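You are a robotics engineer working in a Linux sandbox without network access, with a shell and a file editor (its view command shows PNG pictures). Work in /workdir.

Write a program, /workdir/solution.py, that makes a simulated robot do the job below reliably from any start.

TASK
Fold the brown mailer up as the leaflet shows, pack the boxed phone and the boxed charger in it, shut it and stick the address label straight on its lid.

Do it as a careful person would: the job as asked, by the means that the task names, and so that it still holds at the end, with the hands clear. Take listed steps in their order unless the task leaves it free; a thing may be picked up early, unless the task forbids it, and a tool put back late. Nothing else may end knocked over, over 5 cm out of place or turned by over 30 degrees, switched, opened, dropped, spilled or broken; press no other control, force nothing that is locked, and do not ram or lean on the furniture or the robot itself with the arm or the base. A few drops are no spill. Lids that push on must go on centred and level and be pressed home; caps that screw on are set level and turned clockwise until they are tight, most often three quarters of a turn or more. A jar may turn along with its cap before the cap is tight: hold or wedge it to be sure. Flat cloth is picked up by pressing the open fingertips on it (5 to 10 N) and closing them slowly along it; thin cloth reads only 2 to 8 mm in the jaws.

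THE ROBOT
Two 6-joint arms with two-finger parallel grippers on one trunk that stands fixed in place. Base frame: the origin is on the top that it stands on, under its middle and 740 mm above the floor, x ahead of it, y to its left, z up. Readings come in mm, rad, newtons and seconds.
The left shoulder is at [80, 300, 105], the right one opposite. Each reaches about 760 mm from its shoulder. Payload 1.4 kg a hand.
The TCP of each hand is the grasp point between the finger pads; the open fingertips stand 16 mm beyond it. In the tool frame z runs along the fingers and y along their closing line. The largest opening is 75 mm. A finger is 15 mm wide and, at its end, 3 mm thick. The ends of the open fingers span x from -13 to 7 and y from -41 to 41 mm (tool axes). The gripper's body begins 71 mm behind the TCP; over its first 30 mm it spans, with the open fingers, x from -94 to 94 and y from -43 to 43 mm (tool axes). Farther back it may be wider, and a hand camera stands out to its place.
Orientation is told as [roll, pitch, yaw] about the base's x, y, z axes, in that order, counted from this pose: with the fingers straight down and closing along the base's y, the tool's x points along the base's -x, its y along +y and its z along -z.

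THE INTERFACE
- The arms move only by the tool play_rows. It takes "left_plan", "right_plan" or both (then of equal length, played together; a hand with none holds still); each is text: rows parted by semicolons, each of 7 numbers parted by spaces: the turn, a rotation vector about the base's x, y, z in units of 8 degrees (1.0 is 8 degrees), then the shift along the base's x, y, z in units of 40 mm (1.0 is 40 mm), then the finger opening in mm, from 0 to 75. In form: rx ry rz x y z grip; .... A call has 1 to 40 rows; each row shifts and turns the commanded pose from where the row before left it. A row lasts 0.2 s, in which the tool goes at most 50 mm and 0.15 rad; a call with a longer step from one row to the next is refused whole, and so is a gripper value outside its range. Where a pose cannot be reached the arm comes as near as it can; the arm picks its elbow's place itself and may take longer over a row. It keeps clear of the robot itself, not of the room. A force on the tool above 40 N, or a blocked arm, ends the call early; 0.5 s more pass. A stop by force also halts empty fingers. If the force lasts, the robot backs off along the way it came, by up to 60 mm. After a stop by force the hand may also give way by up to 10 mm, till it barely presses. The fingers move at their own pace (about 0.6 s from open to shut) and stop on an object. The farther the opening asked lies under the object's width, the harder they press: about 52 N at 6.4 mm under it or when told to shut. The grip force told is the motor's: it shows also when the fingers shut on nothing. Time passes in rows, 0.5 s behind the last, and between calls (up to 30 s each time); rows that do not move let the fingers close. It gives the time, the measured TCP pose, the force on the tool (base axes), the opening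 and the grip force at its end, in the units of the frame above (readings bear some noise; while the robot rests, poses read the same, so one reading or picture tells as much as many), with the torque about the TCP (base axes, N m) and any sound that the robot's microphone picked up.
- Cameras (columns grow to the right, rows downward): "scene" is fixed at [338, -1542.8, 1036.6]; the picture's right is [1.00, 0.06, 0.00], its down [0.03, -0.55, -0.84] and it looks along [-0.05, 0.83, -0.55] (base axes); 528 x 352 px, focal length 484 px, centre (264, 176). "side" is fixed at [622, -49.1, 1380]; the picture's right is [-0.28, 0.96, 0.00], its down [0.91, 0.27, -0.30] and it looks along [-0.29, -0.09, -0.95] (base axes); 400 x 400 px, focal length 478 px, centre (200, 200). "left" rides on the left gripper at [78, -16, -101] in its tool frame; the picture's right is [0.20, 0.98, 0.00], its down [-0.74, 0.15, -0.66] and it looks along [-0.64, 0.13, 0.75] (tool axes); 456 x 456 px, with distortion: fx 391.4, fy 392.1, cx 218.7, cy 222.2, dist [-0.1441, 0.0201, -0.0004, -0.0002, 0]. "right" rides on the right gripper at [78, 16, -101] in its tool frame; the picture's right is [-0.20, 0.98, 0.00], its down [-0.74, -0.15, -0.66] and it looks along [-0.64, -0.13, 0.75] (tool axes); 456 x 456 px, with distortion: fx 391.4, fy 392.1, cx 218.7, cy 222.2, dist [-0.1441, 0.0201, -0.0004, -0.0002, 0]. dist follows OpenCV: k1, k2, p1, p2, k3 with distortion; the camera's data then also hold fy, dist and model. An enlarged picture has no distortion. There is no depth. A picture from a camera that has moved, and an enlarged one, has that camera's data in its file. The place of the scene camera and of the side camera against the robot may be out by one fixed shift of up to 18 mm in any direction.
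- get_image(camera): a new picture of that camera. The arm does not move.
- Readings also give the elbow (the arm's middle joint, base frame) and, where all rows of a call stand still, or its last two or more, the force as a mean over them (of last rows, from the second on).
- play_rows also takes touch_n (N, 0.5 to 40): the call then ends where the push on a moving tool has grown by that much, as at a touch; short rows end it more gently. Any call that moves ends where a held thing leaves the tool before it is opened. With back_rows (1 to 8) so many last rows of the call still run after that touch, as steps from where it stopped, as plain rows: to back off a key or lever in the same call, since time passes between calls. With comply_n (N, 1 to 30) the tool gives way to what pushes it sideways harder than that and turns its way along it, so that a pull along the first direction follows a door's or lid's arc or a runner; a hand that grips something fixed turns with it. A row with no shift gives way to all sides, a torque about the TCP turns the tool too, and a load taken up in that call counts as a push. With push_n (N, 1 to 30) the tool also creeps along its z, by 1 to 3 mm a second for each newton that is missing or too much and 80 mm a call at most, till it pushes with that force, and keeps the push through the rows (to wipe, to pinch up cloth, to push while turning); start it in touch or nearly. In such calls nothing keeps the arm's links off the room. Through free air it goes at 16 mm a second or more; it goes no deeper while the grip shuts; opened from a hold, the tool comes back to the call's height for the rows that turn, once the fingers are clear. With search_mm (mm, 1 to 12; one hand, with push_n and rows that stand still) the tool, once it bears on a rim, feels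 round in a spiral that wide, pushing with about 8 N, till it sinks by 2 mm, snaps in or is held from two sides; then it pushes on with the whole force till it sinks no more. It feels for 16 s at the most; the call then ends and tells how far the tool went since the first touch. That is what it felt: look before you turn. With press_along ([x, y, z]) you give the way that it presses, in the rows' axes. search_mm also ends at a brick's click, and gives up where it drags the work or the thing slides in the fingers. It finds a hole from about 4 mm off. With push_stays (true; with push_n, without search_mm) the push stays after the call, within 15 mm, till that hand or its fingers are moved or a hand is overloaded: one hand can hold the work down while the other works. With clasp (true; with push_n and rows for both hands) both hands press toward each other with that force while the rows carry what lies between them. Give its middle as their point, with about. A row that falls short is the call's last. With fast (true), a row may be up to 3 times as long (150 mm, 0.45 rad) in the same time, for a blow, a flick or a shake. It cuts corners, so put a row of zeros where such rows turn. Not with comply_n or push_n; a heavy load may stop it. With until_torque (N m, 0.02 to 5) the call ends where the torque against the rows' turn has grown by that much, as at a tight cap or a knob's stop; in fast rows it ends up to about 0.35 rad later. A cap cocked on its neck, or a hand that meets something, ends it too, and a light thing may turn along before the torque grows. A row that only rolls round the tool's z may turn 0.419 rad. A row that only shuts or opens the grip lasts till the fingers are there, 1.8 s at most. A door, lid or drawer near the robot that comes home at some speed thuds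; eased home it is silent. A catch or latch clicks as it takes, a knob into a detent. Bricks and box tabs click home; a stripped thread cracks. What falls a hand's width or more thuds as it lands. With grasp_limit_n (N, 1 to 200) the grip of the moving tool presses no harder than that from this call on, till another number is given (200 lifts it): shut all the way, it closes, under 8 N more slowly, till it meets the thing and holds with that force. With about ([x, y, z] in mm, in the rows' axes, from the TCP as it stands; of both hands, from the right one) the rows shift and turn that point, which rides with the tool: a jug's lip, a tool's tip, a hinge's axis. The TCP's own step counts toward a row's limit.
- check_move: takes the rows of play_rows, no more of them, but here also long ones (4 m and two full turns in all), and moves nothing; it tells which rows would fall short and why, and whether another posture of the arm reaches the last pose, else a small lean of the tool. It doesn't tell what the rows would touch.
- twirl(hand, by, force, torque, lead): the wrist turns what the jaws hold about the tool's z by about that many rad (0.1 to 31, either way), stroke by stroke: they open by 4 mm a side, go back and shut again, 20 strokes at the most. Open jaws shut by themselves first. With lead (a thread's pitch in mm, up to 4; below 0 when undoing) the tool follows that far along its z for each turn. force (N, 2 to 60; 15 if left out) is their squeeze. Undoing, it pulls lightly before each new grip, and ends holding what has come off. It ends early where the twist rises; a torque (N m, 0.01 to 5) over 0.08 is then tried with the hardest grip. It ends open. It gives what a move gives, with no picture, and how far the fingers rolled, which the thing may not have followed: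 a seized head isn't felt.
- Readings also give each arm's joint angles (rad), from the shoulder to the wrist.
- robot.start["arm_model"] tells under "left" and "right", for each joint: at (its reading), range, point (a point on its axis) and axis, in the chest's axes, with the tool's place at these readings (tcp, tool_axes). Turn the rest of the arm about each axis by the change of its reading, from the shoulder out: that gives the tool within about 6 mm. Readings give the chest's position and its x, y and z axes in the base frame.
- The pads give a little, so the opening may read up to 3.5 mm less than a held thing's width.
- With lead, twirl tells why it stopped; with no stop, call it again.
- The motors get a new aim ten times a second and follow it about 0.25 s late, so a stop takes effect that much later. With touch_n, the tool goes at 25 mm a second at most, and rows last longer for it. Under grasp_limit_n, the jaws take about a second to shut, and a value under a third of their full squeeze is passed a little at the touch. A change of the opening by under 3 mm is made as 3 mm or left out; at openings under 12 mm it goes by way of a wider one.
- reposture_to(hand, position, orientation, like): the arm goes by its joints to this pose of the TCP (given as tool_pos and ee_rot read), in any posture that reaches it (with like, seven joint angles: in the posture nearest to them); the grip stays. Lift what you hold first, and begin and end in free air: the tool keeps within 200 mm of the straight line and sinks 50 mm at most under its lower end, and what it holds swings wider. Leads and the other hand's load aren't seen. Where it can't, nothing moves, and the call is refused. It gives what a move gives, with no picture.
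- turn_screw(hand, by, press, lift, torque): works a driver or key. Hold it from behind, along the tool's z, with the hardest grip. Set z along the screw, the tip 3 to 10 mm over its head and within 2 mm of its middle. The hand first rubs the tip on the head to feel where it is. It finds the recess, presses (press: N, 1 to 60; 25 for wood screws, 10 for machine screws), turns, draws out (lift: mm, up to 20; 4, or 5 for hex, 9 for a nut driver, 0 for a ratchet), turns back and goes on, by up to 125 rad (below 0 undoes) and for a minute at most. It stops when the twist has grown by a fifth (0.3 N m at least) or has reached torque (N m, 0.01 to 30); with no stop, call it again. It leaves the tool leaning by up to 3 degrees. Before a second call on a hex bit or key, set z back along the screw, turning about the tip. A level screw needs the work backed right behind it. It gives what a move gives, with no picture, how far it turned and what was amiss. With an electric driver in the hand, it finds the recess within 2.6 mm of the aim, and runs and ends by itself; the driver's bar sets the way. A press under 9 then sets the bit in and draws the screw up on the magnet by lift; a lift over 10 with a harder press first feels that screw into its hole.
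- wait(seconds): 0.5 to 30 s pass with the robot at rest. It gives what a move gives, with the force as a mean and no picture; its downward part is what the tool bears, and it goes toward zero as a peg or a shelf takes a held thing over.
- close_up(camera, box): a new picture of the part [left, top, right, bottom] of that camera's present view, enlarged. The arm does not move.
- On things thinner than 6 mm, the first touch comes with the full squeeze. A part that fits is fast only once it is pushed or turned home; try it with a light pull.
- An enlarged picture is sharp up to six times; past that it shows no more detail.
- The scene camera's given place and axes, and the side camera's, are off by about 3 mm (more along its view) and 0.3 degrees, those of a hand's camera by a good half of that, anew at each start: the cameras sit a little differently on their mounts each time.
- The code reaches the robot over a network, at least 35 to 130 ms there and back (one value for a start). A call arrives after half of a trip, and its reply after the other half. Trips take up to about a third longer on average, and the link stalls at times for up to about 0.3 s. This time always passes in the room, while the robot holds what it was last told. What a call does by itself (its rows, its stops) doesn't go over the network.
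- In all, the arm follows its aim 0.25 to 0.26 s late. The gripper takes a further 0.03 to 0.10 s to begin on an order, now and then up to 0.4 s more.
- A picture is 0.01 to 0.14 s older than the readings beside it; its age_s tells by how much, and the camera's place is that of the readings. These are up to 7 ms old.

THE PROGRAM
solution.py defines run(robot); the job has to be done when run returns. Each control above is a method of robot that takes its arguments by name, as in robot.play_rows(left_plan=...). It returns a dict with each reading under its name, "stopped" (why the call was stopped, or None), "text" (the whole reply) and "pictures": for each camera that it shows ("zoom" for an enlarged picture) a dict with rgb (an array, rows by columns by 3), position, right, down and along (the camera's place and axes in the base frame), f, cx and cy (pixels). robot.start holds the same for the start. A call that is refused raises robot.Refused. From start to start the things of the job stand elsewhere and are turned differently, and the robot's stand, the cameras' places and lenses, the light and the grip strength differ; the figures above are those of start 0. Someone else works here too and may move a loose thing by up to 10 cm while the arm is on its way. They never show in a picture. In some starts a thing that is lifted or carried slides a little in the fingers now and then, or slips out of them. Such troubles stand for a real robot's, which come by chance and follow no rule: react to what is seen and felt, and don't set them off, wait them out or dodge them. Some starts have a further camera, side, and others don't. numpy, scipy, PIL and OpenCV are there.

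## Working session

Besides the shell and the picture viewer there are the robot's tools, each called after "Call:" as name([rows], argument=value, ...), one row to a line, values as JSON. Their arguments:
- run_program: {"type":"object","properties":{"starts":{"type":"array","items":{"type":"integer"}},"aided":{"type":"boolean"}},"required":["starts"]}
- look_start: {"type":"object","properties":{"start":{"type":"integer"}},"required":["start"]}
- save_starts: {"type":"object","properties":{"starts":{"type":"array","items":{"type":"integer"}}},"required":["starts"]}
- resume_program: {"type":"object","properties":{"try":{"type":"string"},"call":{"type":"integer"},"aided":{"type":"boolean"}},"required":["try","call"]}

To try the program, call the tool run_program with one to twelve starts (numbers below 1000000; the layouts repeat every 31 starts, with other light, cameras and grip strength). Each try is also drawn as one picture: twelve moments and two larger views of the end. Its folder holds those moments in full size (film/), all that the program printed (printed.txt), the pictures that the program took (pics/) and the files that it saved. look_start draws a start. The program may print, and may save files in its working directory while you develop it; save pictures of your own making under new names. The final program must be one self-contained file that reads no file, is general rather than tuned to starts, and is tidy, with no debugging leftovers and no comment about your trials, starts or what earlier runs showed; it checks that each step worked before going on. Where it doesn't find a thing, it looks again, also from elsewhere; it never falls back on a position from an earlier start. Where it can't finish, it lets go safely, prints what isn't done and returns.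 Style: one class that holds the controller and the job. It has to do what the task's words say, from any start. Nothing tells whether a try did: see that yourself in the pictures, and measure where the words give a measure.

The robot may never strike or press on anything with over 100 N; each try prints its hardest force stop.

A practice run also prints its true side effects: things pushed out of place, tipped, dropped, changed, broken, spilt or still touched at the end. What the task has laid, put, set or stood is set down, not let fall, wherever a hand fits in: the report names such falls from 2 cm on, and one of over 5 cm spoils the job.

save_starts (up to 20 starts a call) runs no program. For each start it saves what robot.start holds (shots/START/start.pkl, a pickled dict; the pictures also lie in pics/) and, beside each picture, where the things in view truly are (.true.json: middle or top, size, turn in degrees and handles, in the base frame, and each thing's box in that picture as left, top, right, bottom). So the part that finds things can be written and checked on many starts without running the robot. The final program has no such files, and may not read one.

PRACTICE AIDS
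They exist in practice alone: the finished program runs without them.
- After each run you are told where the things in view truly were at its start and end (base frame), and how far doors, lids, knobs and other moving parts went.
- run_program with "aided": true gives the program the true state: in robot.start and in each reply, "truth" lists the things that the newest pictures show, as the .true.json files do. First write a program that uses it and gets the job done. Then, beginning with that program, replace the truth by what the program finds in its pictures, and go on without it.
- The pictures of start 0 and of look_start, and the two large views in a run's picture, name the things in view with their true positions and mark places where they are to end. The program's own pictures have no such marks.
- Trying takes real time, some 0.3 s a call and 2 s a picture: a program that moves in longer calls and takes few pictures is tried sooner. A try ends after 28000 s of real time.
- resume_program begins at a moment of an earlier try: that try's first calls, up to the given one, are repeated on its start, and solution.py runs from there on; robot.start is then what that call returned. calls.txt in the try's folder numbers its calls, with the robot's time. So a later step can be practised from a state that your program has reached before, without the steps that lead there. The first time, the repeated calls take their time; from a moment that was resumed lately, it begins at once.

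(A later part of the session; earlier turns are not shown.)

```bash
cd /workdir && cat src/a_head.py src/b_arm.py
```

```text
"""Folds a roll-end mailer, packs a phone and a charger in it, shuts it and labels it.

Lengths are in mm and angles in degrees; joint angles alone are in radians. Poses are 4 x 4 matrices, and most
functions also take arrays of them. The mailer's frame has its origin under the middle of its floor, X toward the
front wall and Z up. A side of the mailer is named by the sign of its Y.
"""
import re
from contextlib import suppress
from functools import partial
from itertools import groupby, product
from types import SimpleNamespace as Record

import cv2
import numpy as np
from scipy.optimize import least_squares
from scipy.sparse import csr_matrix
from scipy.sparse.csgraph import dijkstra
from scipy.spatial import cKDTree
from scipy.spatial.distance import cdist
from scipy.spatial.transform import Rotation

HANDS = ('left', 'right')
OTHER = {'left': 'right', 'right': 'left'}
OUTWARD = {'left': 1, 'right': -1}
SIDES = (1, -1)
JOINTS = [0, 1, 3, 4, 5, 6]
TOOL_DOWN = np.diag([-1.0, 1.0, -1.0])
WORLD = np.eye(4)
TIP = np.array([-3.0, 0.0, 16.0])
SAG_PER_NM = np.array([0.0, 0.1, 0.13, 0.42, 0.55, 0.0])
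BASE_LEAN = np.array([0.0, -0.85, 0.0, 4.2, 0.0, 2.4])
# How far the joints' zeros, and the turn and place of an arm's base or of a camera, may be from what the robot tells.
DOUBTS = {'joints': (0.3, 0.4, 0.6, 2.3, 1.2, 2.3), 'base': (0.1, 0.1, 0.01, 1.2, 1.2, 1.2),
          'hand camera': (0.2, 0.2, 0.2, 1.7, 1.7, 1.7), 'fixed camera': (0.3, 0.3, 0.3, 12, 12, 12)}
GIVE_PER_N = 0.3
# Costs of a way to do a step: one that is taken without a search for a better place, and one that is never taken.
GOOD, HOPELESS = 7.0, 40.0

# The hand as balls (x, y, z, radius) in the tool's frame: one shut finger, from its tip back, and the rest.
FINGER = np.array([(1, 2, 12, 4), (-2, 3, -2, 7), (0, 6, -18, 8), (-24, 5, -18, 6), (-2, 10, -36, 10),
                   (-24, 10, -36, 10), (-44, 8, -36, 8), (-6, 14, -58, 13), (-32, 14, -58, 13), (-58, 14, -60, 13),
                   (-84, 14, -64, 12)], float)
PALM = np.array([(x, y, -83, 13) for x in (-5, -31, -57, -83) for y in (-31, 31)]
                + [(-44, 0, z, 30) for z in (-100, -125, -150, -175)]
                + [(-82, 0, -105, 17), (-5, 0, -88, 15)] + [(x, 0, -119, 10) for x in (12, 32, 52)], float)
HAND_CAMERA = (83.0, 16.0, -112.0, 18.0)

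SIZES = {'phone': (135.0, 56.0, 18.0), 'charger': (80.0, 46.0, 20.0), 'feeder': (118.0, 120.0, 75.0),
         'label': (90.0, 60.0, 75.0), 'stuck label': (90.0, 60.0, 66.0)}
LABEL_ON_FEEDER, LABEL_ASIDE = 38.0, 20.0
PEEL = [(5, 0, 12), (5, 0, 27), (15, 0, 47), (35, 0, 70)]

CARD = 3.0
# Each panel: parent, a point of its crease, the axis that folds it inward, and its outline in the flat blank.
PANELS = {
    'floor': (None, None, None, [(66.4, 108.2), (-66.4, 108.2), (-66.4, -108.2), (66.4, -108.2)]),
    'front': ('floor', (66.4, 0), (0, -1), [(66.4, -105), (129.3, -105), (129.3, -11), (119, -4), (119, 4),
                                            (129.3, 11), (129.3, 105), (66.4, 105)]),
    'back': ('floor', (-66.4, 0), (0, 1), [(-66.4, 105), (-129.3, 105), (-129.3, -105), (-66.4, -105)]),
    'lid': ('back', (-129.3, 0), (0, 1), [(-129.3, 97), (-259, 97), (-259, -97), (-129.3, -97)]),
    'flap': ('lid', (-259, 0), (0, 1), [(-259, 92.5), (-296, 92.5), (-310, 86), (-315.7, 72),
                                        (-315.7, -72), (-310, -86), (-296, -92.5), (-259, -92.5)]),
}
EAR = [(69.3, 104.8), (127, 104.8), (125, 141.7), (111.3, 167), (69.3, 167)]
INNER_END = [(60.7, 238.5), (47, 238.5), (46, 241.5), (24, 241.5), (23, 238.5)]
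for sign in SIDES:
    PANELS.update({(part, sign): (parent, (0, sign * crease), (sign, 0), [(x, sign * y) for x, y in outline][::sign])
                   for part, parent, crease, outline in (
        ('front ear', 'front', 104.8, EAR),
        ('back ear', 'back', 104.8, [(-x, y) for x, y in EAR[::-1]]),
        ('wing', 'lid', 96.4, [(-132.4, 96.4), (-134, 105), (-138, 114.6), (-146, 124), (-157, 133),
                               (-186, 150.7), (-233, 150.7), (-252, 96.4)]),
        ('outer', 'floor', 108.2, [(67.9, 108.2), (67.9, 171.2), (-67.9, 171.2), (-67.9, 108.2)]),
        ('rim', ('outer', sign), 171.2, [(63.6, 171.2), (63.6, 178), (-63.6, 178), (-63.6, 171.2)]),
        ('inner', ('rim', sign), 178.0, [(63.6, 178), *INNER_END, *[(-x, y) for x, y in INNER_END[::-1]],
                                         (-63.6, 178)]))})
HINGES = list(PANELS)[1:]
RANGES = {'front': (0, 140), 'back': (0, 120), 'lid': (-60, 92), 'flap': (-60, 125), 'front ear': (-80, 140),
          'back ear': (-80, 140), 'wing': (-15, 140), 'outer': (0, 90), 'rim': (0, 99), 'inner': (0, 110)}
LEAST, MOST = np.transpose([(-np.inf, np.inf)] * 3 + [RANGES.get(name) or RANGES[name[0]] for name in HINGES])
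WALLS = {1: 'front', -1: 'back'}
LID = ['lid', 'flap', ('wing', 1), ('wing', -1)]
FRONT = ['front', ('front ear', 1), ('front ear', -1)]
BACK = ['back', ('back ear', 1), ('back ear', -1), *LID]

# Steps of colour across an edge, as weights of the logarithms of red, green and blue that make them about one.
BRIGHT = np.full(3, 1 / 3)
BROWN = np.array([1.5, -1.0, -0.5]) / 0.2
TEAL = np.array([-1.0, 1.0, 0.0]) / 0.3
BLUE = np.array([-1.0, 0.0, 1.0]) / 0.6
CREAM = BRIGHT / 0.6 + np.array([0.5, 0.5, -1.0]) / 0.25
# The top of each thing: lines with its inside to their left, and the step of colour across them.
LOOKS = {
    'phone': [([(-42, -28), (67.5, -28), (67.5, 28), (-42, 28)], BRIGHT / 0.4),
              ([(-42, 28), (-67.5, 28), (-67.5, -28), (-42, -28), (-42, 28)], TEAL)],
    'charger': [([(40, -23), (40, 23), (-40, 23), (-40, -23), (40, -23)], BLUE)],
    'label': [([(15, 30), (-45, 30), (-45, -30), (15, -30)], BRIGHT / 0.9),
              ([(25, -30), (45, -30), (45, 30), (25, 30)], BRIGHT / 0.45),
              ([(0, 60), (-97, 60), (-97, -60), (0, -60)], -BRIGHT / 0.6)],
    'stuck label': [([(45, -30), (45, 30), (-45, 30), (-45, -30), (45, -30)], -BROWN)]}


def vec(*values):
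    return np.stack(np.broadcast_arrays(*values), -1).astype(float)


def norm(vector):
    return np.linalg.norm(vector, axis=-1)


def unit(vector):
    return np.asarray(vector, float) / np.maximum(norm(vector), 1e-9)[..., None]


def sin(degrees):
    return np.sin(np.radians(degrees))


def cos(degrees):
    return np.cos(np.radians(degrees))


def wrap(degrees, period=360.0):
    return (degrees + period / 2) % period - period / 2


def bearing(vector):
    return np.degrees(np.arctan2(vector[..., 1], vector[..., 0]))


def short_of(values, least):
    return np.maximum(0, least - values)


def grid(*axes):
    """Every combination of the axes' values, one to a row."""
    return vec(*np.meshgrid(*axes, indexing='ij')).reshape(-1, len(axes))


def rotation(vector):
    """The rotation matrix of a rotation vector."""
    vector = np.radians(vector)
    return Rotation.from_rotvec(vector.reshape(-1, 3)).as_matrix().reshape(*vector.shape, 3)


def rotation_vector(matrix):
    axes = matrix[..., :3, :3]
    return np.degrees(Rotation.from_matrix(axes.reshape(-1, 3, 3)).as_rotvec()).reshape(axes.shape[:-1])


def pose(axes, place=(0, 0, 0)):
    matrix = np.zeros(np.broadcast_shapes(np.shape(axes)[:-2], np.shape(place)[:-1]) + (4, 4))
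    matrix[..., :3, :3], matrix[..., :3, 3], matrix[..., 3, 3] = axes, place, 1
    return matrix


def shift(offset):
    return pose(WORLD[:3, :3], offset)


def raised(matrix, height):
    return shift(vec(0, 0, height)) @ matrix


def rotate(matrix, vector):
    return (matrix[..., :3, :3] @ np.asarray(vector, float)[..., None])[..., 0]


def turn(vector, centre):
    """The motion that turns by a rotation vector about a point."""
    axes = rotation(vector)
    return pose(axes, centre - rotate(axes, centre))


def flat_pose(x, y, yaw):
    return pose(rotation(vec(0, 0, yaw)), vec(x, y, 0))


def yaw_of(matrix):
    return bearing(matrix[..., :2, 0])


def inverse(matrix):
    axes = np.swapaxes(matrix[..., :3, :3], -1, -2)
    return pose(axes, -rotate(axes, matrix[..., :3, 3]))


def apply(matrix, points):
    """Where each pose takes a point, or each of a row of points."""
    place = matrix[..., :3, 3] if np.ndim(points) == 1 else matrix[..., None, :3, 3]
    return np.asarray(points, float) @ np.swapaxes(matrix[..., :3, :3], -1, -2) + place


def between(first, last, part):
    part = np.asarray(part, float)[..., None]
    axes = rotation(part * rotation_vector(last @ inverse(first))) @ first[:3, :3]
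    return pose(axes, first[:3, 3] + part * (last - first)[:3, 3])


def tool_axes(camera, lean=0.0, roll=0.0):
    """Axes of a tool whose camera is at the given bearing.

    With lean the fingers point away from the camera's side, with roll they swing along their closing line.
    """
    return rotation(vec(0, 0, camera + 180)) @ rotation(vec(0, -lean, 0)) @ rotation(vec(roll, 0, 0)) @ TOOL_DOWN


def tip_pose(axes, place, point=TIP):
    """The pose of the TCP that puts a point of the tool at a place."""
    return pose(axes, place - rotate(axes, point))


def pitched_axes(side, lean, pitch):
    """Axes of a tool that closes along X with its camera to one side of the mailer, pitched to point toward -X."""
    return rotation(vec(0, pitch, 0)) @ tool_axes(90 * side, lean)


def rolled_axes(lean, roll):
    """Axes of a tool that closes along Y with its camera to the mailer's front, rolled to point toward -Y."""
    return rotation(vec(-roll, 0, 0)) @ tool_axes(0, lean)


def axes_along(fingers, camera):
    return np.array([camera, np.cross(fingers, camera), fingers]).T


def wall_point(end, angle, radius, y, behind=0.0):
    """A point of the front or the back wall folded by an angle, or so far behind its outer face."""
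    return vec(end * (66.4 + radius * cos(angle) + behind * sin(angle)), y,
               CARD / 2 + radius * sin(angle) - behind * cos(angle))


def lid_point(rise, short, above):
    """A point over the lid, so far short of its end, when it rises at an angle from the upright back wall."""
    return vec(-66.4, 0, 64.5) + rotate(rotation(vec(0, -rise, 0)), (129.7 - short, 0, above))


def flap_point(rise, curl, radius, above=CARD / 2, short=0.0):
    """A point over the flap, when that is folded by `curl` on the rising lid."""
    return lid_point(rise, short, 0) + rotate(rotation(vec(0, curl - rise, 0)), (radius, 0, above))


def backed(matrix, distance):
    return matrix @ shift((0, 0, -distance))


def panel_poses(folds):
    """The motions that take the panels from the flat blank to their folded places."""
    creases, axes = (np.array([(*PANELS[name][k], z) for name in HINGES]) for k, z in ((1, CARD / 2), (2, 0)))
    turns = np.moveaxis(turn(axes * vec(*[folds.get(name, 0.0) for name in HINGES])[..., None], creases), -3, 0)
    poses = {'floor': np.broadcast_to(WORLD, turns[0].shape)}
    for name, fold in zip(HINGES, turns):
        poses[name] = poses[PANELS[name][0]] @ fold
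    return poses


def unpack(state):
    """The pose and the folds that a row of numbers stands for."""
    return flat_pose(*state.T[:3]), dict(zip(HINGES, state.T[3:]))


def block(frame, low, high):
    """An obstacle: the pose of a cuboid's middle, with its half sizes for a last row."""
    matrix = frame @ shift(np.add(low, high) / 2)
    matrix[..., 3, :3] = np.subtract(high, low) / 2
    return matrix


def gaps(balls, blocks):
    """The distance from each ball to the nearest block, below zero within it."""
    beyond = abs((balls[..., None, :, :3] - blocks[..., None, :3, 3]) @ blocks[..., :3, :3]) - blocks[..., 3:, :3]
    x, y, z = np.moveaxis(beyond, -1, 0)
    outside = np.sqrt(np.maximum(x, 0) ** 2 + np.maximum(y, 0) ** 2 + np.maximum(z, 0) ** 2)
    return (outside + np.minimum(np.maximum(np.maximum(x, y), z), 0)).min(-2) - balls[..., 3]


def apart(balls, others):
    """How far two sets of balls are from each other; the robot wants more room between the thick parts."""
    first, second = balls[..., :3], others[:, :3]
    squares = (first ** 2).sum(-1)[..., None] + (second ** 2).sum(-1) - 2 * first @ second.T
    radii = balls[..., 3:] + others[:, 3] + 8 + 10 * ((balls[..., 3:] > 15) & (others[:, 3] > 15))
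    return (np.sqrt(np.maximum(squares, 0)) - radii).min((-1, -2))


def stop(place, axes, give=(0, 0, 0), folds=None, opening=0.0, point=TIP, firm=0.0, then=None):
    """Where a point of the tool is to be in the mailer's frame, while the mailer has these folds.

    `give` holds the turns about the tool's own axes that count as little. A `firm` stop is made slowly, with the
    command up to that far ahead of the loaded tool. `then` is called with the task once the tool is there.
    """
    return Record(place=np.array(place, float), axes=axes, give=np.array(give, float), folds=folds or {},
                  opening=opening, point=np.array(point, float), firm=firm, then=then)


def astride(first, second, axes, **more):
    """A stop with a fingertip at each of two points, to which the tool tilts from its given axes."""
    span = second - first
    tilt = np.cross(unit(span * (1, 1, 0)), (0, 0, 1)) * bearing(vec(norm(span[:2]), span[2]))
    return stop((first + second) / 2, rotation(tilt) @ axes, (0, 12, 0), opening=min(75, norm(span)), **more)


def brace(spot, play=(20, 40), axes=None, force=21, skip=(), start=0):
    """How the other hand holds the mailer from a given stop on: within `play` of a spot, with one of some axes."""
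    if axes is None:
        axes = tool_axes(*grid(range(0, 360, 30), (0, 12, 24, 36), (-14, 0, 14)).T)
    return Record(spot=vec(*spot), play=vec(*play, 0), axes=axes, force=force, skip=skip, start=start)


def way(stops, skip=(), hold=None, cost=0.0, result=None, hands=HANDS, fetch=None, until=None):
    """One way to do a step: a hand's stops, the panels that it may touch, and the folds that it should leave.

    The stops from `until` on are only planned: they must stay possible, but wait for a new look.
    """
    return Record(stops=stops, skip=skip, hold=hold, cost=cost, result=result or {}, hands=hands, fetch=fetch,
                  until=until)


def eye_of(picture):
    return pose(np.array([picture['right'], picture['down'], picture['along']]).T, picture['position'])


def require(condition, failure):
    if not condition:
        raise RuntimeError(failure)


def six_numbers(matrix):
    return np.r_[rotation_vector(matrix), matrix[:3, 3]]


def from_six(numbers):
    return pose(rotation(numbers[:3]), numbers[3:])


def along_lines(corners, spacing):
    """Evenly spaced points on a chain of lines, and the lines' directions there."""
    corners = vec(*np.transpose(corners), 0)
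    pairs = [(a + (b - a) * (k + 0.5) / count, unit(b - a)) for a, b in zip(corners, corners[1:])
             for count in [int(round(norm(b - a) / spacing))] for k in range(count)]
    return np.swapaxes(pairs, 0, 1)


def hidden(eye, rays, balls):
    """Whether each ray from an eye meets a ball."""
    distance = norm(balls[..., :3] - eye)
    width = np.where(distance > 1.5 * balls[..., 3], (balls[..., 3] + 5) / distance, 0)
    return (unit(balls[..., :3] - eye) @ unit(rays).T > np.sqrt(short_of(width ** 2, 1))[..., None]).any(-2)


# This hold stands in the rising lid's way, which bends the lid back and leaves the mailer open to the hands.
LID_BRACE = brace((33, 0, 7), (5, 30), pitched_axes(*grid(SIDES, (0, 12), [14]).T), skip=BACK)


class MailerJob:
    """The controller of both arms, what they see, and the job."""

    def __init__(self, robot):
        self.robot = robot
        self.reading = robot.start
        self.arms = {hand: self.arm_geometry(robot.start['arm_model'][hand]) for hand in HANDS}
        self.cameras = dict(robot.start['pictures'])
        self.fixed_cameras = [camera for camera in ('side', 'scene') if camera in self.cameras]
        self.errors = {part: np.zeros(6) for part in (*product(HANDS, ('joints', 'base', 'hand camera')),
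                                                      *product(self.fixed_cameras, ['fixed camera']))}
        self.grip = {hand: np.clip(self.opening(hand), 0, 75) for hand in HANDS}
        self.aim, self.sent, self.heard = {}, {}, ''
        self.anchor(*HANDS)
        self.hand_camera = {hand: inverse(self.read_pose(hand)) @ eye_of(self.cameras[hand]) for hand in HANDS}
        self.sheet = self.flat_sheet()
        self.box, self.edge, self.wall = None, np.inf, self.arms['left'].foot[1] + 120
        self.folds = dict.fromkeys(HINGES, 0.0)
        self.last_seen, self.fast, self.tones, self.backdrop = None, set(), {}, []
        self.things, self.held, self.label_place, self.finished = {}, None, None, set()
        self.random = np.random.default_rng(0)

    # ---------------------------------------------------------------- kinematics

    def arm_geometry(self, model):
        """The arm's axes and links in the posture nearest to the model's that points the tool straight down."""
        chest = np.array(self.reading['chest position'])
        arm = Record(at=np.array(model['at'])[JOINTS], range=np.array(model['range'])[JOINTS].T,
                     point=np.array(model['point'])[JOINTS] + chest, axis=unit(np.array(model['axis'])[JOINTS]))
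        home = vec(0, *arm.at[1:3], np.pi - arm.at[1:3].sum(), np.pi / 2, 0)
        links = self.links(arm, home)
        arm.rest = arm.at
        arm.at, arm.axis, arm.point = home, rotate(links, arm.axis), rotate(links, arm.point) + links[:, :3, 3]
        arm.tool = links[5] @ pose(rotation(rotation_vector(np.array(model['tool_axes']).T)), model['tcp'] + chest)
        arm.foot, wrist = arm.point[0] * [1, 1, 0], vec(*arm.point[5, :2], arm.point[4, 2])
        arm.plane = [complex(x - arm.foot[0], z) for x, _, z in (*arm.point[1:4], wrist)]
        arm.wrist = apply(inverse(arm.tool), wrist)
        arm.sense = np.sign([arm.axis[0, 2], 1, 1, 1, arm.axis[4, 0], arm.axis[5, 2]])
        return arm

    @staticmethod
    def links(arm, joints):
        links = turn(arm.axis * np.degrees(joints - arm.at)[..., None], arm.point)
        for j in range(1, 6):
            links[..., j, :, :] = links[..., j - 1, :, :] @ links[..., j, :, :]
        return links

    def forward(self, hand, joints):
        return self.links(self.arms[hand], joints)[..., 5, :, :] @ self.arms[hand].tool

    def solve(self, hand, target):
        """The joint angles of a pose, and by how many degrees they stay within their ranges."""
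        arm = self.arms[hand]
        wrist = apply(target, arm.wrist) - arm.foot
        heading = np.arctan2(wrist[..., 1], wrist[..., 0])
        axes = target[..., :3, :3] * np.diag(TOOL_DOWN)
        level = (axes[..., 0, :] + 1j * axes[..., 1, :]) * np.exp(-1j * heading)[..., None]
        pitch = np.arctan2(level[..., 2].real, axes[..., 2, 2])
        swing = -np.arcsin(np.clip(level[..., 2].imag, -1, 1))
        spin = np.arctan2(level[..., 0].imag, level[..., 1].imag)
        shoulder, elbow, knuckle, centre = arm.plane
        upper, fore = elbow - shoulder, knuckle - elbow
        span = norm(wrist[..., :2]) + 1j * wrist[..., 2] + (knuckle - centre) * np.exp(-1j * pitch) - shoulder
        cosine = (abs(span) ** 2 - abs(upper) ** 2 - abs(fore) ** 2) / (2 * abs(upper) * abs(fore))
        bend = np.angle(fore / upper) + np.arccos(np.clip(cosine, -1, 1))
        lift = -np.angle(span / (upper + fore * np.exp(-1j * bend)))
        joints = arm.at + arm.sense * vec(heading, lift, bend, pitch - lift - bend, swing, spin)
        low, high = self.limits(hand)
        room = np.degrees(np.minimum(joints - low, high - joints).min(-1))
        return joints, np.min([room, 100 * (0.95 - cosine), self.unfolded(joints)], 0)

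    def limits(self, hand):
        return self.arms[hand].range + np.radians(self.errors[hand, 'joints'])

    @staticmethod
    def unfolded(joints):
        """By how many degrees the elbow may bend further before the hand meets its own arm."""
        return 169 - np.degrees(joints[..., 2] + joints[..., 3] / 2)

    def sag(self, hand, joints):
        """How far the arm's own weight bends each joint beyond its reading."""
        arm = self.arms[hand]
        links, point = self.links(arm, joints), arm.point
        middles = np.array([point[0], (point[1] + point[2]) / 2, (point[2] + point[3]) / 2 + [40, 0, 0], point[4],
                            point[5] + [0, 0, 20], point[5] + [-5, 0, -50]])
        borne = np.triu(np.ones((6, 6))) * vec(0, 1.3, 0.9, 0.45, 0.35, 0.7) * 9.81e-3
        lever = (borne @ (rotate(links, middles) + links[..., :3, 3])
                 - borne.sum(1)[:, None] * (rotate(links, point) + links[..., :3, 3]))
        return SAG_PER_NM * np.cross(lever, rotate(links, arm.axis))[..., 2]

    def correction(self, hand, joints):
        """The motion from where the TCP reads at these joint angles to where it truly is.

        The joints' offsets turn the tool in its resting posture, but don't shift it there.
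        """
        arm, offsets = self.arms[hand], np.radians(self.errors[hand, 'joints'])
        bent, base = joints + offsets + np.radians(self.sag(hand, joints)), BASE_LEAN + self.errors[hand, 'base']
        true, read, true_rest, read_rest = self.forward(hand, np.array([bent, joints, arm.rest + offsets, arm.rest]))
        return shift(base[3:] - (true_rest - read_rest)[:3, 3]) @ turn(base[:3], arm.foot) @ true @ inverse(read)

    # ---------------------------------------------------------------- readings

    def joints(self, hand):
        return np.array(self.reading[hand + '_joint angles'])[JOINTS]

    def read_pose(self, hand):
        axes = Rotation.from_euler('xyz', self.reading[hand + '_ee_rot']).as_matrix()
        return pose(axes @ TOOL_DOWN, self.reading[hand + '_tool_pos'])

    def tool(self, hand):
        return self.correction(hand, self.joints(hand)) @ self.read_pose(hand)

    def tip(self, hand):
        return apply(self.tool(hand), TIP)

    def lag(self, hand):
        return apply(self.aim[hand], TIP) - self.tip(hand)

    def force(self, hand):
        return np.array(self.reading.get(hand + '_mean force', self.reading[hand + '_wrist_force']))

    def opening(self, hand):
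        return self.reading[hand + '_gripper_width']

    def take(self, reply):
        self.reading = reply
        self.heard += ' '.join(re.findall('heard:.*', reply['text']))
        if self.held and self.held.name != 'label' and not self.grasps(self.held.hand, self.held.name):
            name, self.held = self.held.name, None
            raise RuntimeError(f'the {name} slipped from the fingers')

    def grasps(self, hand, name):
        return -4.7 < self.opening(hand) - SIZES[name][1] < 4

    def free_hands(self):
        return [hand for hand in HANDS if not self.held or hand != self.held.hand]

    def wait(self, seconds):
        self.take(self.robot.wait(seconds=seconds))

    # ---------------------------------------------------------------- motion

    def anchor(self, *hands):
        """Count the next rows from where the hands have got to."""
        for hand in hands:
            self.aim[hand], self.sent[hand] = self.tool(hand), self.read_pose(hand)

    def command(self, hand, target):
        """The pose to ask for so that the TCP truly gets to the target."""
        asked = target
        for _ in range(2):
            asked = inverse(self.correction(hand, self.solve(hand, asked)[0])) @ target
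        return asked

    def row(self, hand, target, opening):
        last = self.sent[hand]
        if not np.allclose(target, self.aim[hand], atol=1e-6):
            self.sent[hand] = self.command(hand, target)
        self.aim[hand], self.grip[hand] = target, opening
        numbers = [*rotation_vector(self.sent[hand] @ inverse(last)) / 8, *(self.sent[hand] - last)[:3, 3] / 40]
        return ' '.join(f'{number:.5f}' for number in numbers) + f' {opening:.1f}'

    def move(self, hand, *path, grip=None, step=10.0, rest=0, both=False, **options):
        """Take a hand through poses in rows of `step` mm, and return whether it got to the end.

        `grip` is an opening to take at once, or a list of openings to reach along with the poses. With `both`, the
        other hand goes along as if the two were one body.
        """
        path, other = path or [self.aim[hand]], inverse(self.aim[hand]) @ self.aim[OTHER[hand]]
        grips = np.broadcast_to(self.grip[hand] if grip is None else grip, len(path))
        rows = [(self.aim[hand], self.grip[hand] if np.ndim(grip) else grips[0])]
        for target, opening in zip(path, grips):
            last, was = rows[-1]
            count = max(norm((target - last)[:3, 3]) / step, norm(rotation_vector(target @ inverse(last))) / min(7, step))
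            parts = np.linspace(0, 1, int(count) + 2)[1:]
            rows += zip(between(last, target, parts), was + parts * (opening - was))
        rows = rows[1:] + rows[-1:] * rest
        for first in range(0, len(rows), 40):
            plans = {hand + '_plan': ';'.join(self.row(hand, *row) for row in rows[first:first + 40])}
            if both:
                plans[OTHER[hand] + '_plan'] = ';'.join(self.row(OTHER[hand], target @ other, opening)
                                                        for target, opening in rows[first:first + 40])
            self.take(self.robot.play_rows(**plans, **options))
            if self.reading['stopped'] or 'out of reach' in self.reading['text']:
                self.anchor(hand)
                slipped = re.search(r'row (\d+).*left the tool', self.reading['text'])
                if not slipped:
                    return False
                poses, openings = zip(*rows[first + int(slipped[1]):] or rows[-1:])
                return self.move(hand, *poses, grip=openings, step=1.2 * step, **options)
        return True

    def nudge(self, hand, offset, **options):
        return self.move(hand, shift(offset) @ self.aim[hand], **options)

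    def strain(self, hand, goal, most, grip=None, within=2.5):
        """Lead the command ahead of a loaded tool, by `most` mm at the most, until its tip is at the goal."""
        for share in (0.75, 1, 1):
            lead = share * self.lag(hand)
            if not self.move(hand, shift(lead * most / max(most, norm(lead))) @ goal, grip=grip, step=4):
                return False
            if norm(apply(goal, TIP) - self.tip(hand)) < within:
                break
        return True

    def press(self, hand, force, rows=9):
        """Bear on what lies just below the fingers, and keep bearing on it."""
        return self.move(hand, rest=rows, push_n=force, press_along=[0, 0, -1], push_stays=True)

    def rise(self, hand, height):
        self.anchor(hand)
        return self.nudge(hand, vec(0, 0, height), step=12)

    def withdraw(self, hand, distance):
        self.anchor(hand)
        return self.move(hand, backed(self.aim[hand], distance), step=12)
```

```bash
cd /workdir && cat src/c_plan.py src/f_place.py
```

```text
    # ---------------------------------------------------------------- keeping clear

    def balls(self, hand, target, joints, opening):
        """The hand and its arm as balls; the first four are the ends of the fingers."""
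        arm = self.arms[hand]
        parts = np.vstack([np.repeat(FINGER, 2, 0), PALM, vec(*HAND_CAMERA) * [1, -OUTWARD[hand], 1, 1],
                           *([] if hand in self.free_hands() else self.held.load)])
        finger = np.r_[np.tile(SIDES, len(FINGER)), np.zeros(len(parts) - 2 * len(FINGER))]
        parts[finger < 0, 1] *= -1
        spread = np.multiply.outer(opening, finger / 2)[..., None] * target[..., None, :3, 1]
        lift, bend, pitch = np.moveaxis(np.exp(-1j * np.cumsum((joints - arm.at)[..., 1:4, None], -2)), -2, 0)
        shoulder, elbow, knuckle, wrist = arm.plane
        upper, fore = (elbow - shoulder) * lift, (knuckle - elbow) * bend
        spots = shoulder + np.concatenate([upper * np.linspace(0.5, 1, 3), upper + fore * np.linspace(0.06 + 0.2j, 1, 6),
                                           upper + fore + (wrist - knuckle + vec(0, 62)) * pitch], -1)
        level = spots.real * np.exp(1j * arm.sense[0] * joints[..., :1])
        centres = np.concatenate([apply(target, parts[:, :3]) + spread,
                                  arm.foot + vec(level.real, level.imag, spots.imag)], -2)
        return vec(*np.moveaxis(centres, -1, 0), np.r_[parts[:, 3], np.full(spots.shape[-1], 40.0)])

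    def balls_at(self, hand, target, opening=0.0):
        return self.balls(hand, target, self.solve(hand, target)[0], opening)

    def balls_now(self, hand):
        return self.balls(hand, self.tool(hand), self.joints(hand), self.opening(hand))

    def room_blocks(self, skip=()):
        """The table, the robot's pole and shoulders, all that lies behind and beside it, and the things."""
        blocks = [block(WORLD, (-500, -1500, -60), (min(self.edge, 900), 1500, 0)),
                  block(WORLD, (-50, -50, 0), (50, 50, 900)), block(WORLD, (-500, -1500, 0), (-60, 1500, 500)),
                  *[block(shift(self.arms[hand].foot), (-42, -42, 0), (42, 42, 145)) for hand in HANDS],
                  block(WORLD, (-500, self.wall - 8, -300), (1500, 1500, 900))]
        if self.last_seen is None:
            return blocks + [block(WORLD, (170, -1500, 0), (900, 1500, SIZES['feeder'][2]))]
        return blocks + [block(frame, np.multiply(SIZES[name], (-0.5, -0.5, 0)), np.multiply(SIZES[name], (0.5, 0.5, 1)))
                         for name, frame in self.things.items() if name not in skip]

    def surroundings(self, box=None, folds=None, skip=()):
        """The room's blocks and the mailer's panels, as they are or as they will be."""
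        box, blocks = self.box if box is None else box, self.room_blocks(skip)
        for name, panel in panel_poses({**self.folds, **(folds or {})}).items():
            if name not in skip and box is not None:
                low, high = np.min(PANELS[name][3], 0), np.max(PANELS[name][3], 0) - (25 * (name[0] == 'wing'), 0)
                blocks.append(block(box @ panel, (*low, 0), (*high, CARD)))
        return np.stack(np.broadcast_arrays(*blocks, WORLD if box is None else box)[:-1], -3)

    def trouble(self, hand, target, blocks, opening=0.0, other=None, margin=5.0):
        """Zero where the arm reaches a pose with room to spare, and the greater the less it does."""
        joints, room = self.solve(hand, target)
        balls = self.balls(hand, target, joints, opening)
        trouble = short_of(room, margin) ** 2 + (short_of(gaps(balls[..., 4:, :], blocks), margin) ** 2).sum(-1) / 4
        return trouble if other is None else trouble + short_of(apart(balls, other), margin + 4) ** 2 / 4

    def route(self, hand, first, last, blocks, opening, wary):
        """Poses through free air from one pose to another, along which every joint turns evenly; None if none."""
        weight, (low, high) = np.degrees(vec(7, 7, 6, 4, 3.5, 2)), self.limits(hand)
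        ends, other = np.clip(self.solve(hand, np.array([first, last]))[0], low, high), self.balls_now(OTHER[hand])

        def steps(a, b, size):
            return np.linspace(a, b, int(norm((b - a) * weight) / size) + 2)[1:]

        def clearance(joints):
            balls = self.balls(hand, self.forward(hand, joints), joints, opening)
            return np.min([gaps(balls, blocks).min(-1), apart(balls, other) + 8, 6 * self.unfolded(joints)], 0)

        def free(a, b, margin):
            joints = steps(a, b, 18)
            near_ends = (end_gaps - 2 + 0.1 * norm((joints[:, None] - ends) * weight)).min(1)
            return (clearance(joints) >= np.minimum(margin, near_ends)).all()

        def sample():
            lifted = shift(vec(*self.random.normal(0, 60, 2), self.random.uniform(0, 220))) @ between(
                first, last, np.clip(self.random.uniform(-0.3, 1.3), 0, 1))
            spread = self.random.normal(0, self.random.choice([0.1, 0.3, 0.6]), 6)
            return np.clip(self.solve(hand, lifted)[0] + spread, low + 0.07, high - 0.07)

        def search(margin, tries):
            if free(*ends, margin):
                return list(ends)
            trees = [[[end]] for end in ends]
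            for _ in range(tries):
                joints, reached = sample(), []
                for tree in trees:
                    way = tree[norm((np.array([way[-1] for way in tree]) - joints) * weight).argmin()]
                    for end in (joints, steps(way[-1], joints, 90)[0]):
                        if free(way[-1], end, margin):
                            tree.append(way + [end])
                            reached += [tree[-1]] * (end is joints)
                            break
                if len(reached) == 2:
                    return shorten(reached[0] + reached[1][-2::-1], margin)
            return None

        def shorten(way, margin):
            for _ in range(4):
                way = way[:1] + [q for a, b in zip(way, way[1:]) for q in steps(a, b, 90)]
                short, k = way[:1], 0
                while k < len(way) - 1:
                    k = next(n for n in range(len(way) - 1, k, -1) if n == k + 1 or free(way[k], way[n], margin))
                    short.append(way[k])
                way = short[::-1]
            return way

        end_gaps = clearance(ends)
        way = wary and search(45, 300) or search(24, 150) or search(12, 300) or search(4, 400)
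        return way and [*self.forward(hand, np.vstack([steps(a, b, 42) for a, b in zip(way, way[1:])]))[:-1], last]

    def travel(self, hand, goal, grip=None, blocks=None):
        """Move a hand through free air as near to a goal as it reaches, and make up for what the arm falls short."""
        (joints, room), (low, high) = self.solve(hand, goal), self.limits(hand)
        if room < 1:
            goal = self.forward(hand, np.clip(joints, low + 0.03, high - 0.03))
        blocks = self.surroundings() if blocks is None else blocks
        for attempt in range(3):
            self.anchor(hand)
            path = self.route(hand, self.aim[hand], goal, blocks, self.grip[hand] if grip is None else grip, attempt > 0)
            require(path, f'the {hand} arm finds no free way')
            if self.move(hand, *path, grip=grip, step=45):
                self.anchor(hand)
                return norm(self.tip(hand) - apply(goal, TIP)) < 2.5 or self.move(hand, goal)
        raise RuntimeError(f'the {hand} arm was stopped on its way')

    # ---------------------------------------------------------------- choosing a way and a place

    def overhang(self, at, targets, margin):
        """The cost of a stop below the table's top that isn't well beyond its edge."""
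        return short_of(apply(targets, at.point)[..., 0] - self.edge, margin + 11) ** 2 / 4 * (at.place[2] < 0)

    def crowding(self, option, boxes):
        """The cost of the mailer standing, at each pose, in the way of the hand that fetches a thing."""
        if self.held or not option.fetch:
            return np.zeros(len(boxes))
        return (short_of(gaps(option.fetch.balls, self.surroundings(boxes)[:, -len(PANELS):]), 8) ** 2).sum(-1) / 4

    def screen(self, option, hand, boxes, margin):
        """Roughly what a way would cost a hand with the mailer at each of many poses."""
        worst, hold = self.crowding(option, boxes), option.hold

        def judge(hand, at, choices, costs, skip):
            live = np.flatnonzero(worst < HOPELESS)
            targets = boxes[live, None] @ choices
            costs = costs + short_of(self.solve(hand, targets)[1], margin) ** 2
            best = targets[np.arange(len(live)), costs.argmin(1)]
            costs = costs.min(1) + self.overhang(at, best, margin)
            hopeful = costs < HOPELESS
            blocks = self.surroundings(boxes[live[hopeful]], at.folds, {*PANELS} - {'lid', 'flap'} | {*skip})
            balls = self.balls_at(hand, best[hopeful], at.opening)[:, 5::2]
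            costs[hopeful] += (short_of(gaps(balls, blocks), margin - 6) ** 2).sum(-1) / 4
            worst[live] = np.maximum(worst[live], costs)

        for at in option.stops[2::2] + option.stops[:2]:
            turns = np.unique(np.vstack([(0, 0, 0), np.diag(at.give), -np.diag(at.give)]), axis=0)
            judge(hand, at, tip_pose(at.axes @ rotation(turns), at.place, at.point), turns.any(1), option.skip)
        if hold:
            axes = hold.axes[::1 + 4 * (len(hold.axes) > 40)]
            judge(OTHER[hand], stop(hold.spot, None, folds=option.stops[hold.start].folds), tip_pose(axes, hold.spot),
                  (3 + hold.force) * (1 + axes[:, 2, 2]), hold.skip)
        return worst + option.cost

    def plan(self, hand, stops, skip, box, margin):
        """The poses of a hand's stops, each turned from its wished axes no more than it must be, and their costs."""
        poses, costs = [], []
        for at in stops:
            blocks, change = self.surroundings(box, at.folds, skip), np.zeros(3)
            turns = np.unique(grid(*[(-1, 0, 1)] * 3) * np.minimum(at.give, 20), axis=0)
            for size in (0, 1, 0.7, 0.35, 0.15):
                changes = change + size * turns[:None if size else 1]
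                targets = box @ tip_pose(at.axes @ rotation(changes), at.place, at.point)
                cost = (self.trouble(hand, targets, blocks, at.opening, None, margin)
                        + ((changes / np.maximum(at.give, 1e-6)) ** 2).sum(1))
                change = changes[cost.argmin()]
                if cost.min() < 0.05:
                    break
            poses.append(targets[cost.argmin()])
            costs.append(cost.min() + self.overhang(at, poses[-1], margin))
        return np.array(poses), np.array(costs)

    def plan_hold(self, task, margin):
        """The other hand's pose that holds the mailer best and is clear of the work, and its cost."""
        hold, hand = task.way.hold, OTHER[task.hand]
        offsets = np.unique(grid((-1, 0, 1), (-1, -0.5, 0, 0.5, 1), [0]) * hold.play, axis=0)
        poses = task.box @ tip_pose(hold.axes[:, None], hold.spot + offsets).reshape(-1, 4, 4)
        costs = np.add.outer((3 + hold.force) * (1 + hold.axes[:, 2, 2]), (norm(offsets) / 35) ** 2).ravel()
        costs += (short_of(self.solve(hand, poses)[1], margin + 3) ** 2
                  + short_of(self.solve(hand, backed(poses, 60))[1], 3) ** 2
                  + short_of(self.edge - apply(poses, TIP)[:, 0], 20 * bool(hold.force)) ** 2)
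        worst = np.zeros(len(poses))
        for k in range(hold.start, len(task.poses)):
            live = np.argsort(costs + worst)[:max(40, 400 >> k - hold.start)]
            poses, costs, worst, at = poses[live], costs[live], worst[live], task.way.stops[k]
            blocks = self.surroundings(task.box, at.folds, hold.skip)
            busy = self.balls_at(task.hand, task.poses[k], at.opening)
            flanks = short_of(gaps(self.balls_at(hand, poses)[:, 8:22], blocks), 14) ** 2
            worst = np.maximum(worst, self.trouble(hand, poses, blocks, 0, busy, margin) + flanks.sum(-1) / 40)
        best = np.argmin(costs + worst)
        return poses[best], costs[best] + worst[best]

    def best_task(self, ways, box, margin):
        """The cheapest of some ways with the mailer at a pose, planned for both hands."""
        options = [(option, hand) for option in ways for hand in option.hands]
        rough = [self.screen(*option, box[None], margin)[0] for option in options]
        best = Record(cost=3 * HOPELESS)
        for k in np.argsort(rough)[:4]:
            if rough[k] < best.cost - 1 or best.cost > GOOD and rough[k] < 3 * HOPELESS:
                option, hand = options[k]
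                poses, costs = self.plan(hand, option.stops, option.skip, box, margin)
                cost = option.cost + max(*costs, *self.crowding(option, box[None]))
                task = Record(way=option, hand=hand, box=box, poses=poses, hold=None, cost=cost)
                if option.hold and task.cost < HOPELESS:
                    task.hold, cost = self.plan_hold(task, margin)
                    task.cost += cost
                best = min(best, task, key=lambda task: task.cost)
        return best

    def outlook(self, ways, boxes, margin):
        return np.min([self.screen(option, hand, boxes, margin) for option in ways for hand in option.hands]
                      + [np.full(len(boxes), np.inf)], 0)

    def leeway(self, boxes):
        """How far the mailer at each pose is from the things around it, and from tipping over the table's edge."""
        points = self.mailer_points(WORLD)[::3]
        stands = [block(shift(foot), (-50, -50, 8), (50, 50, 400)) for foot in (
            (0, 0, 0), *[self.arms[hand].foot for hand in HANDS])]
        low = vec(*np.moveaxis(apply(boxes, points), -1, 0), 0)
        return np.min([gaps(low, np.array(self.room_blocks()[5:])).min(-1),
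                       gaps(low[:, points[:, 2] > 12], np.array(stands)).min(-1, initial=99),
                       self.edge - 40 - apply(boxes, points.mean(0))[:, 0],
                       self.edge - 65 * ('phone' in self.finished) - boxes[:, 0, 3]], 0)

    def places(self, yaws):
        """Poses where the mailer may lie, turned by these angles; the first is the present one. Also their leeway."""
        x, y, yaw = grid(np.arange(-195, 200, 15), np.arange(-540, 541, 30), yaws).T
        boxes = flat_pose(x + self.box[0, 3], y + self.box[1, 3], yaw + yaw_of(self.box))
        order = np.argsort(norm(vec(x, y, yaw)))
        within = (boxes[order, 0, 3] > 205) & (abs(boxes[order, 1, 3]) < 420) & (boxes[order, 0, 3] < self.edge)
        boxes = boxes[order[within | (order == order[0])]]
        leeway = np.concatenate([self.leeway(part) for part in np.array_split(boxes, 20)])
        free = leeway > min(3, leeway[0] - 1)
        return boxes[free], leeway[free]

    def pinchable(self):
        return self.folds['front'] > 50 and self.folds['lid'] < 25

    def grips(self):
        """Ways to take the mailer along, each with its hands' poses in the mailer's frame.

        One hand pinches the front wall once that stands. Else one presses on the mailer, or two where it is to turn.
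        """
        if self.pinchable():
            side, along, lean = grid(SIDES, (-25, 25, 55), (0, 14, 28)).T
            poses = tip_pose(tool_axes(90 * side, lean), vec(66.4 + 35 * cos(self.folds['front']), side * along, 36.5))
            return [{hand: grip} for hand in self.free_hands() for grip in poses]
        all_axes, left = tool_axes(*grid(range(0, 360, 45), (0, 16, 32)).T), np.sign(self.box[1, 1])
        if self.fast:
            return [{hand: tip_pose(axes, vec(0, 0, 72))} for hand in self.free_hands() for axes in all_axes
                    if self.is_shut(self.folds)]
        teams = [*zip(HANDS), HANDS] if self.folds['back'] < 20 else zip(HANDS)
        return [{hand: tip_pose(axes, vec(x, 125 * left * OUTWARD[hand] * (len(hands) - 1), 8)) for hand in hands}
                for hands in teams for x in (-40, 40) for axes in all_axes]

    def carries(self):
        """Where the mailer can be brought, at what cost, and a function that brings it to one of these places."""
        boxes, leeway = self.places(range(-180, 180, 10) if self.pinchable() else range(-50, 51, 10))
        count, yaws = len(boxes), yaw_of(boxes)
        spots = vec(boxes[:, 0, 3] / 15, boxes[:, 1, 3] / 30, 5.73 * cos(yaws), 5.73 * sin(yaws))
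        first, second = cKDTree(spots).query_pairs(1.75, output_type='ndarray').T
        lengths = (norm(spots[first] - spots[second]) / (12 if self.pinchable() else 4)
                   + (short_of(leeway[first] + leeway[second], 36) / 25) ** 2)
        blocks = self.surroundings(boxes, skip=set(PANELS) - ({'lid', 'flap'} if self.folds['lid'] < 80 else {'floor'}))
        grips, edges = [None, *self.grips()], [np.zeros((0, 3))]
        for layer, hands in enumerate(grips[1:], 1):
            able = np.ones(count, bool)
            for hand, grip in hands.items():
                able &= (self.solve(hand, boxes @ grip)[1] > 6) & (self.solve(hand, boxes @ backed(grip, 45))[1] > 2)
                able[able] = gaps(self.balls_at(hand, boxes[able] @ grip)[:, 5::2], blocks[able]).min(-1) > 8
                able &= apply(boxes @ grip, TIP)[:, 0] < self.edge - 25 + 130 * self.pinchable()
            turning = self.pinchable() or len(hands) > 1
            both, here = able[first] & able[second] & (turning | (abs(yaws[first] - yaws[second]) < 1)), np.flatnonzero(able)
            edges += [vec(count * layer + first[both], count * layer + second[both], lengths[both]),
                      vec(here, count * layer + here, 3.5 + len(hands) / 2 + 2 * grip[2, 2])]
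        starts, ends, lengths = np.concatenate(edges).T
        graph = csr_matrix((lengths, (starts.astype(int), ends.astype(int))), (count * len(grips),) * 2)
        costs, before = dijkstra(graph, False, 0, return_predecessors=True)

        def bring(node):
            path = [node]
            while path[0]:
                path.insert(0, before[path[0]])
            for layer, nodes in groupby(path, lambda node: node // count):
                if layer and not self.carry(grips[layer], boxes[np.array([*nodes]) % count]):
                    break

        return boxes, costs[:count] + (short_of(leeway, 20) / 10) ** 2, bring

    def find_place(self, ways, later, limit):
        """A function that brings the mailer to where a step and those after it go best; None if none beats `limit`."""
        boxes, costs, bring = self.carries()
        nodes, own = np.flatnonzero(costs[1:] < limit) + 1, np.full(len(boxes), np.inf)
        own[nodes] = self.outlook(ways, boxes[nodes], 9)
        nodes = np.flatnonzero(own < HOPELESS)
        costs[nodes] += self.prospect(later, boxes[nodes], 9)
        hopes, best = costs + own, None
        for _ in range(25):
            node = hopes.argmin()
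            if hopes[node] > limit - 1:
                break
            cost = self.best_task(ways, boxes[node], 8).cost
            if cost < HOPELESS and cost + costs[node] < limit:
                best, limit = partial(bring, node), cost + costs[node]
            unlike = norm(vec(*(boxes - boxes[node])[:, :2, 3].T / 40, wrap(yaw_of(boxes) - yaw_of(boxes[node])) / 14))
            hopes += np.clip(cost - own[node], 0, 20) * np.exp(-unlike ** 2)
            hopes[node] = np.inf
        return best

    def prospect(self, later, boxes, margin):
        """What it costs that later steps go badly, or not at all, with the mailer at each pose."""
        return sum(np.minimum(step.weight, self.outlook(step.ways(), boxes, margin) / 2) for step in later)

    # ---------------------------------------------------------------- doing a task

    def make_room(self, hand, poses, blocks=None):
        """Park the other hand clear of where this one is about to go."""
        balls = self.balls_at(hand, np.array([self.tool(hand), *poses]), 40).reshape(-1, 4)
        self.park(OTHER[hand], self.mailer_points()[::12], blocks, balls)

    def set_hold(self, task):
        """Bring the other hand to its hold; the push is raised in steps, since it overshoots."""
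        hand, force = OTHER[task.hand], task.way.hold.force
        self.travel(hand, backed(task.hold, 60), 0)
        require(task.way.hold.start or self.in_place(), 'the mailer was moved')
        require(self.move(hand, task.hold, step=10), 'the holding hand was stopped')
        for push in range(min(force, 7), force + 1, 7) if force else ():
            if not self.press(hand, push, 5):
                self.press(hand, push / 2)
                break
            if norm(self.force(hand)) > 23:
                break

    def lift_hold(self, task):
        if task.way.hold and norm((self.tool(OTHER[task.hand]) - task.hold)[:3, 3]) < 40:
            self.withdraw(OTHER[task.hand], 60)

    def follow(self, task):
        """Take a hand through its stops. Where it is stopped before its way out, it goes back the way it came."""
        hand, stops, hold = task.hand, task.way.stops[:task.way.until], task.way.hold
        if hold and not hold.start:
            self.make_room(OTHER[hand], [backed(task.hold, 60), task.hold])
            self.set_hold(task)
            self.travel(hand, task.poses[0], stops[0].opening)
        else:
            self.make_room(hand, task.poses)
            self.travel(hand, task.poses[0], stops[0].opening)
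            require(self.in_place(), 'the mailer was moved')
        first, openings = 1, [at.opening for at in stops]
        for end, at in enumerate(stops[1:], 2):
            if not (at.firm or at.then or end == len(stops) or stops[end].firm):
                continue
            poses, grips = task.poses[first:end], openings[first:end]
            arrived = self.strain(hand, poses[0], at.firm, grips) if at.firm else self.move(hand, *poses, grip=grips, step=8)
            reached = first + norm((poses - self.tool(hand))[:, :3, 3]).argmin()
            if not arrived and hold and f'({OTHER[hand]} hand)' in self.reading['text']:
                self.anchor(OTHER[hand])
                self.press(OTHER[hand], hold.force / 2, 5)
                arrived = self.move(hand, *task.poses[reached:end], grip=openings[reached:end], step=8)
            if not arrived:
                way_out = slice(reached - 1, None, -1)
                if end == len(stops):
                    way_out = slice(reached, None)
                    self.lift_hold(task)
                self.move(hand, *task.poses[way_out], grip=openings[way_out], step=8)
                break
            if at.then:
                at.then(task)
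            first = end
        if end == len(stops):
            self.folds.update(task.way.result)
        self.lift_hold(task)

    def pause(self, seconds):
        return lambda task: self.wait(seconds)

    def carry(self, grips, boxes):
        """Slide the mailer through poses by some hands' grips, and return whether it came to the last."""
        for hand, grip in grips.items():
            if hand == next(iter(grips)):
                self.make_room(hand, boxes[::2] @ grip, self.surroundings(boxes[::2]).reshape(-1, 4, 4))
            self.travel(hand, self.box @ backed(grip, 45), 40 * self.pinchable())
        require(self.in_place(), 'the mailer was moved')
        poses = np.array([self.box, *boxes[1:]]) @ grip
        if all(self.move(hand, self.box @ grip) for hand, grip in grips.items()):
            if self.pinchable():
                self.move(hand, grip=0)
                self.move(hand, *raised(poses, 7), poses[-1], step=9)
            else:
                pressed = {'push_n': 11, 'press_along': [0, 0, -1], 'step': 5, 'both': len(grips) > 1}
                self.move(hand, *poses[[0] * 7], *poses, **pressed)
                self.nudge(hand, self.lag(hand) * (1, 1, 0), rest=2, **pressed)
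            box = self.tool(hand) @ inverse(grip)
            self.box = flat_pose(*box[:2, 3], yaw_of(box))
        for hand in grips:
            self.move(hand, grip=30 * self.pinchable())
            self.withdraw(hand, 50)
        self.look()
        return norm((self.box - boxes[-1])[:2, 3]) < 20 and abs(wrap(yaw_of(self.box) - yaw_of(boxes[-1]))) < 10
```

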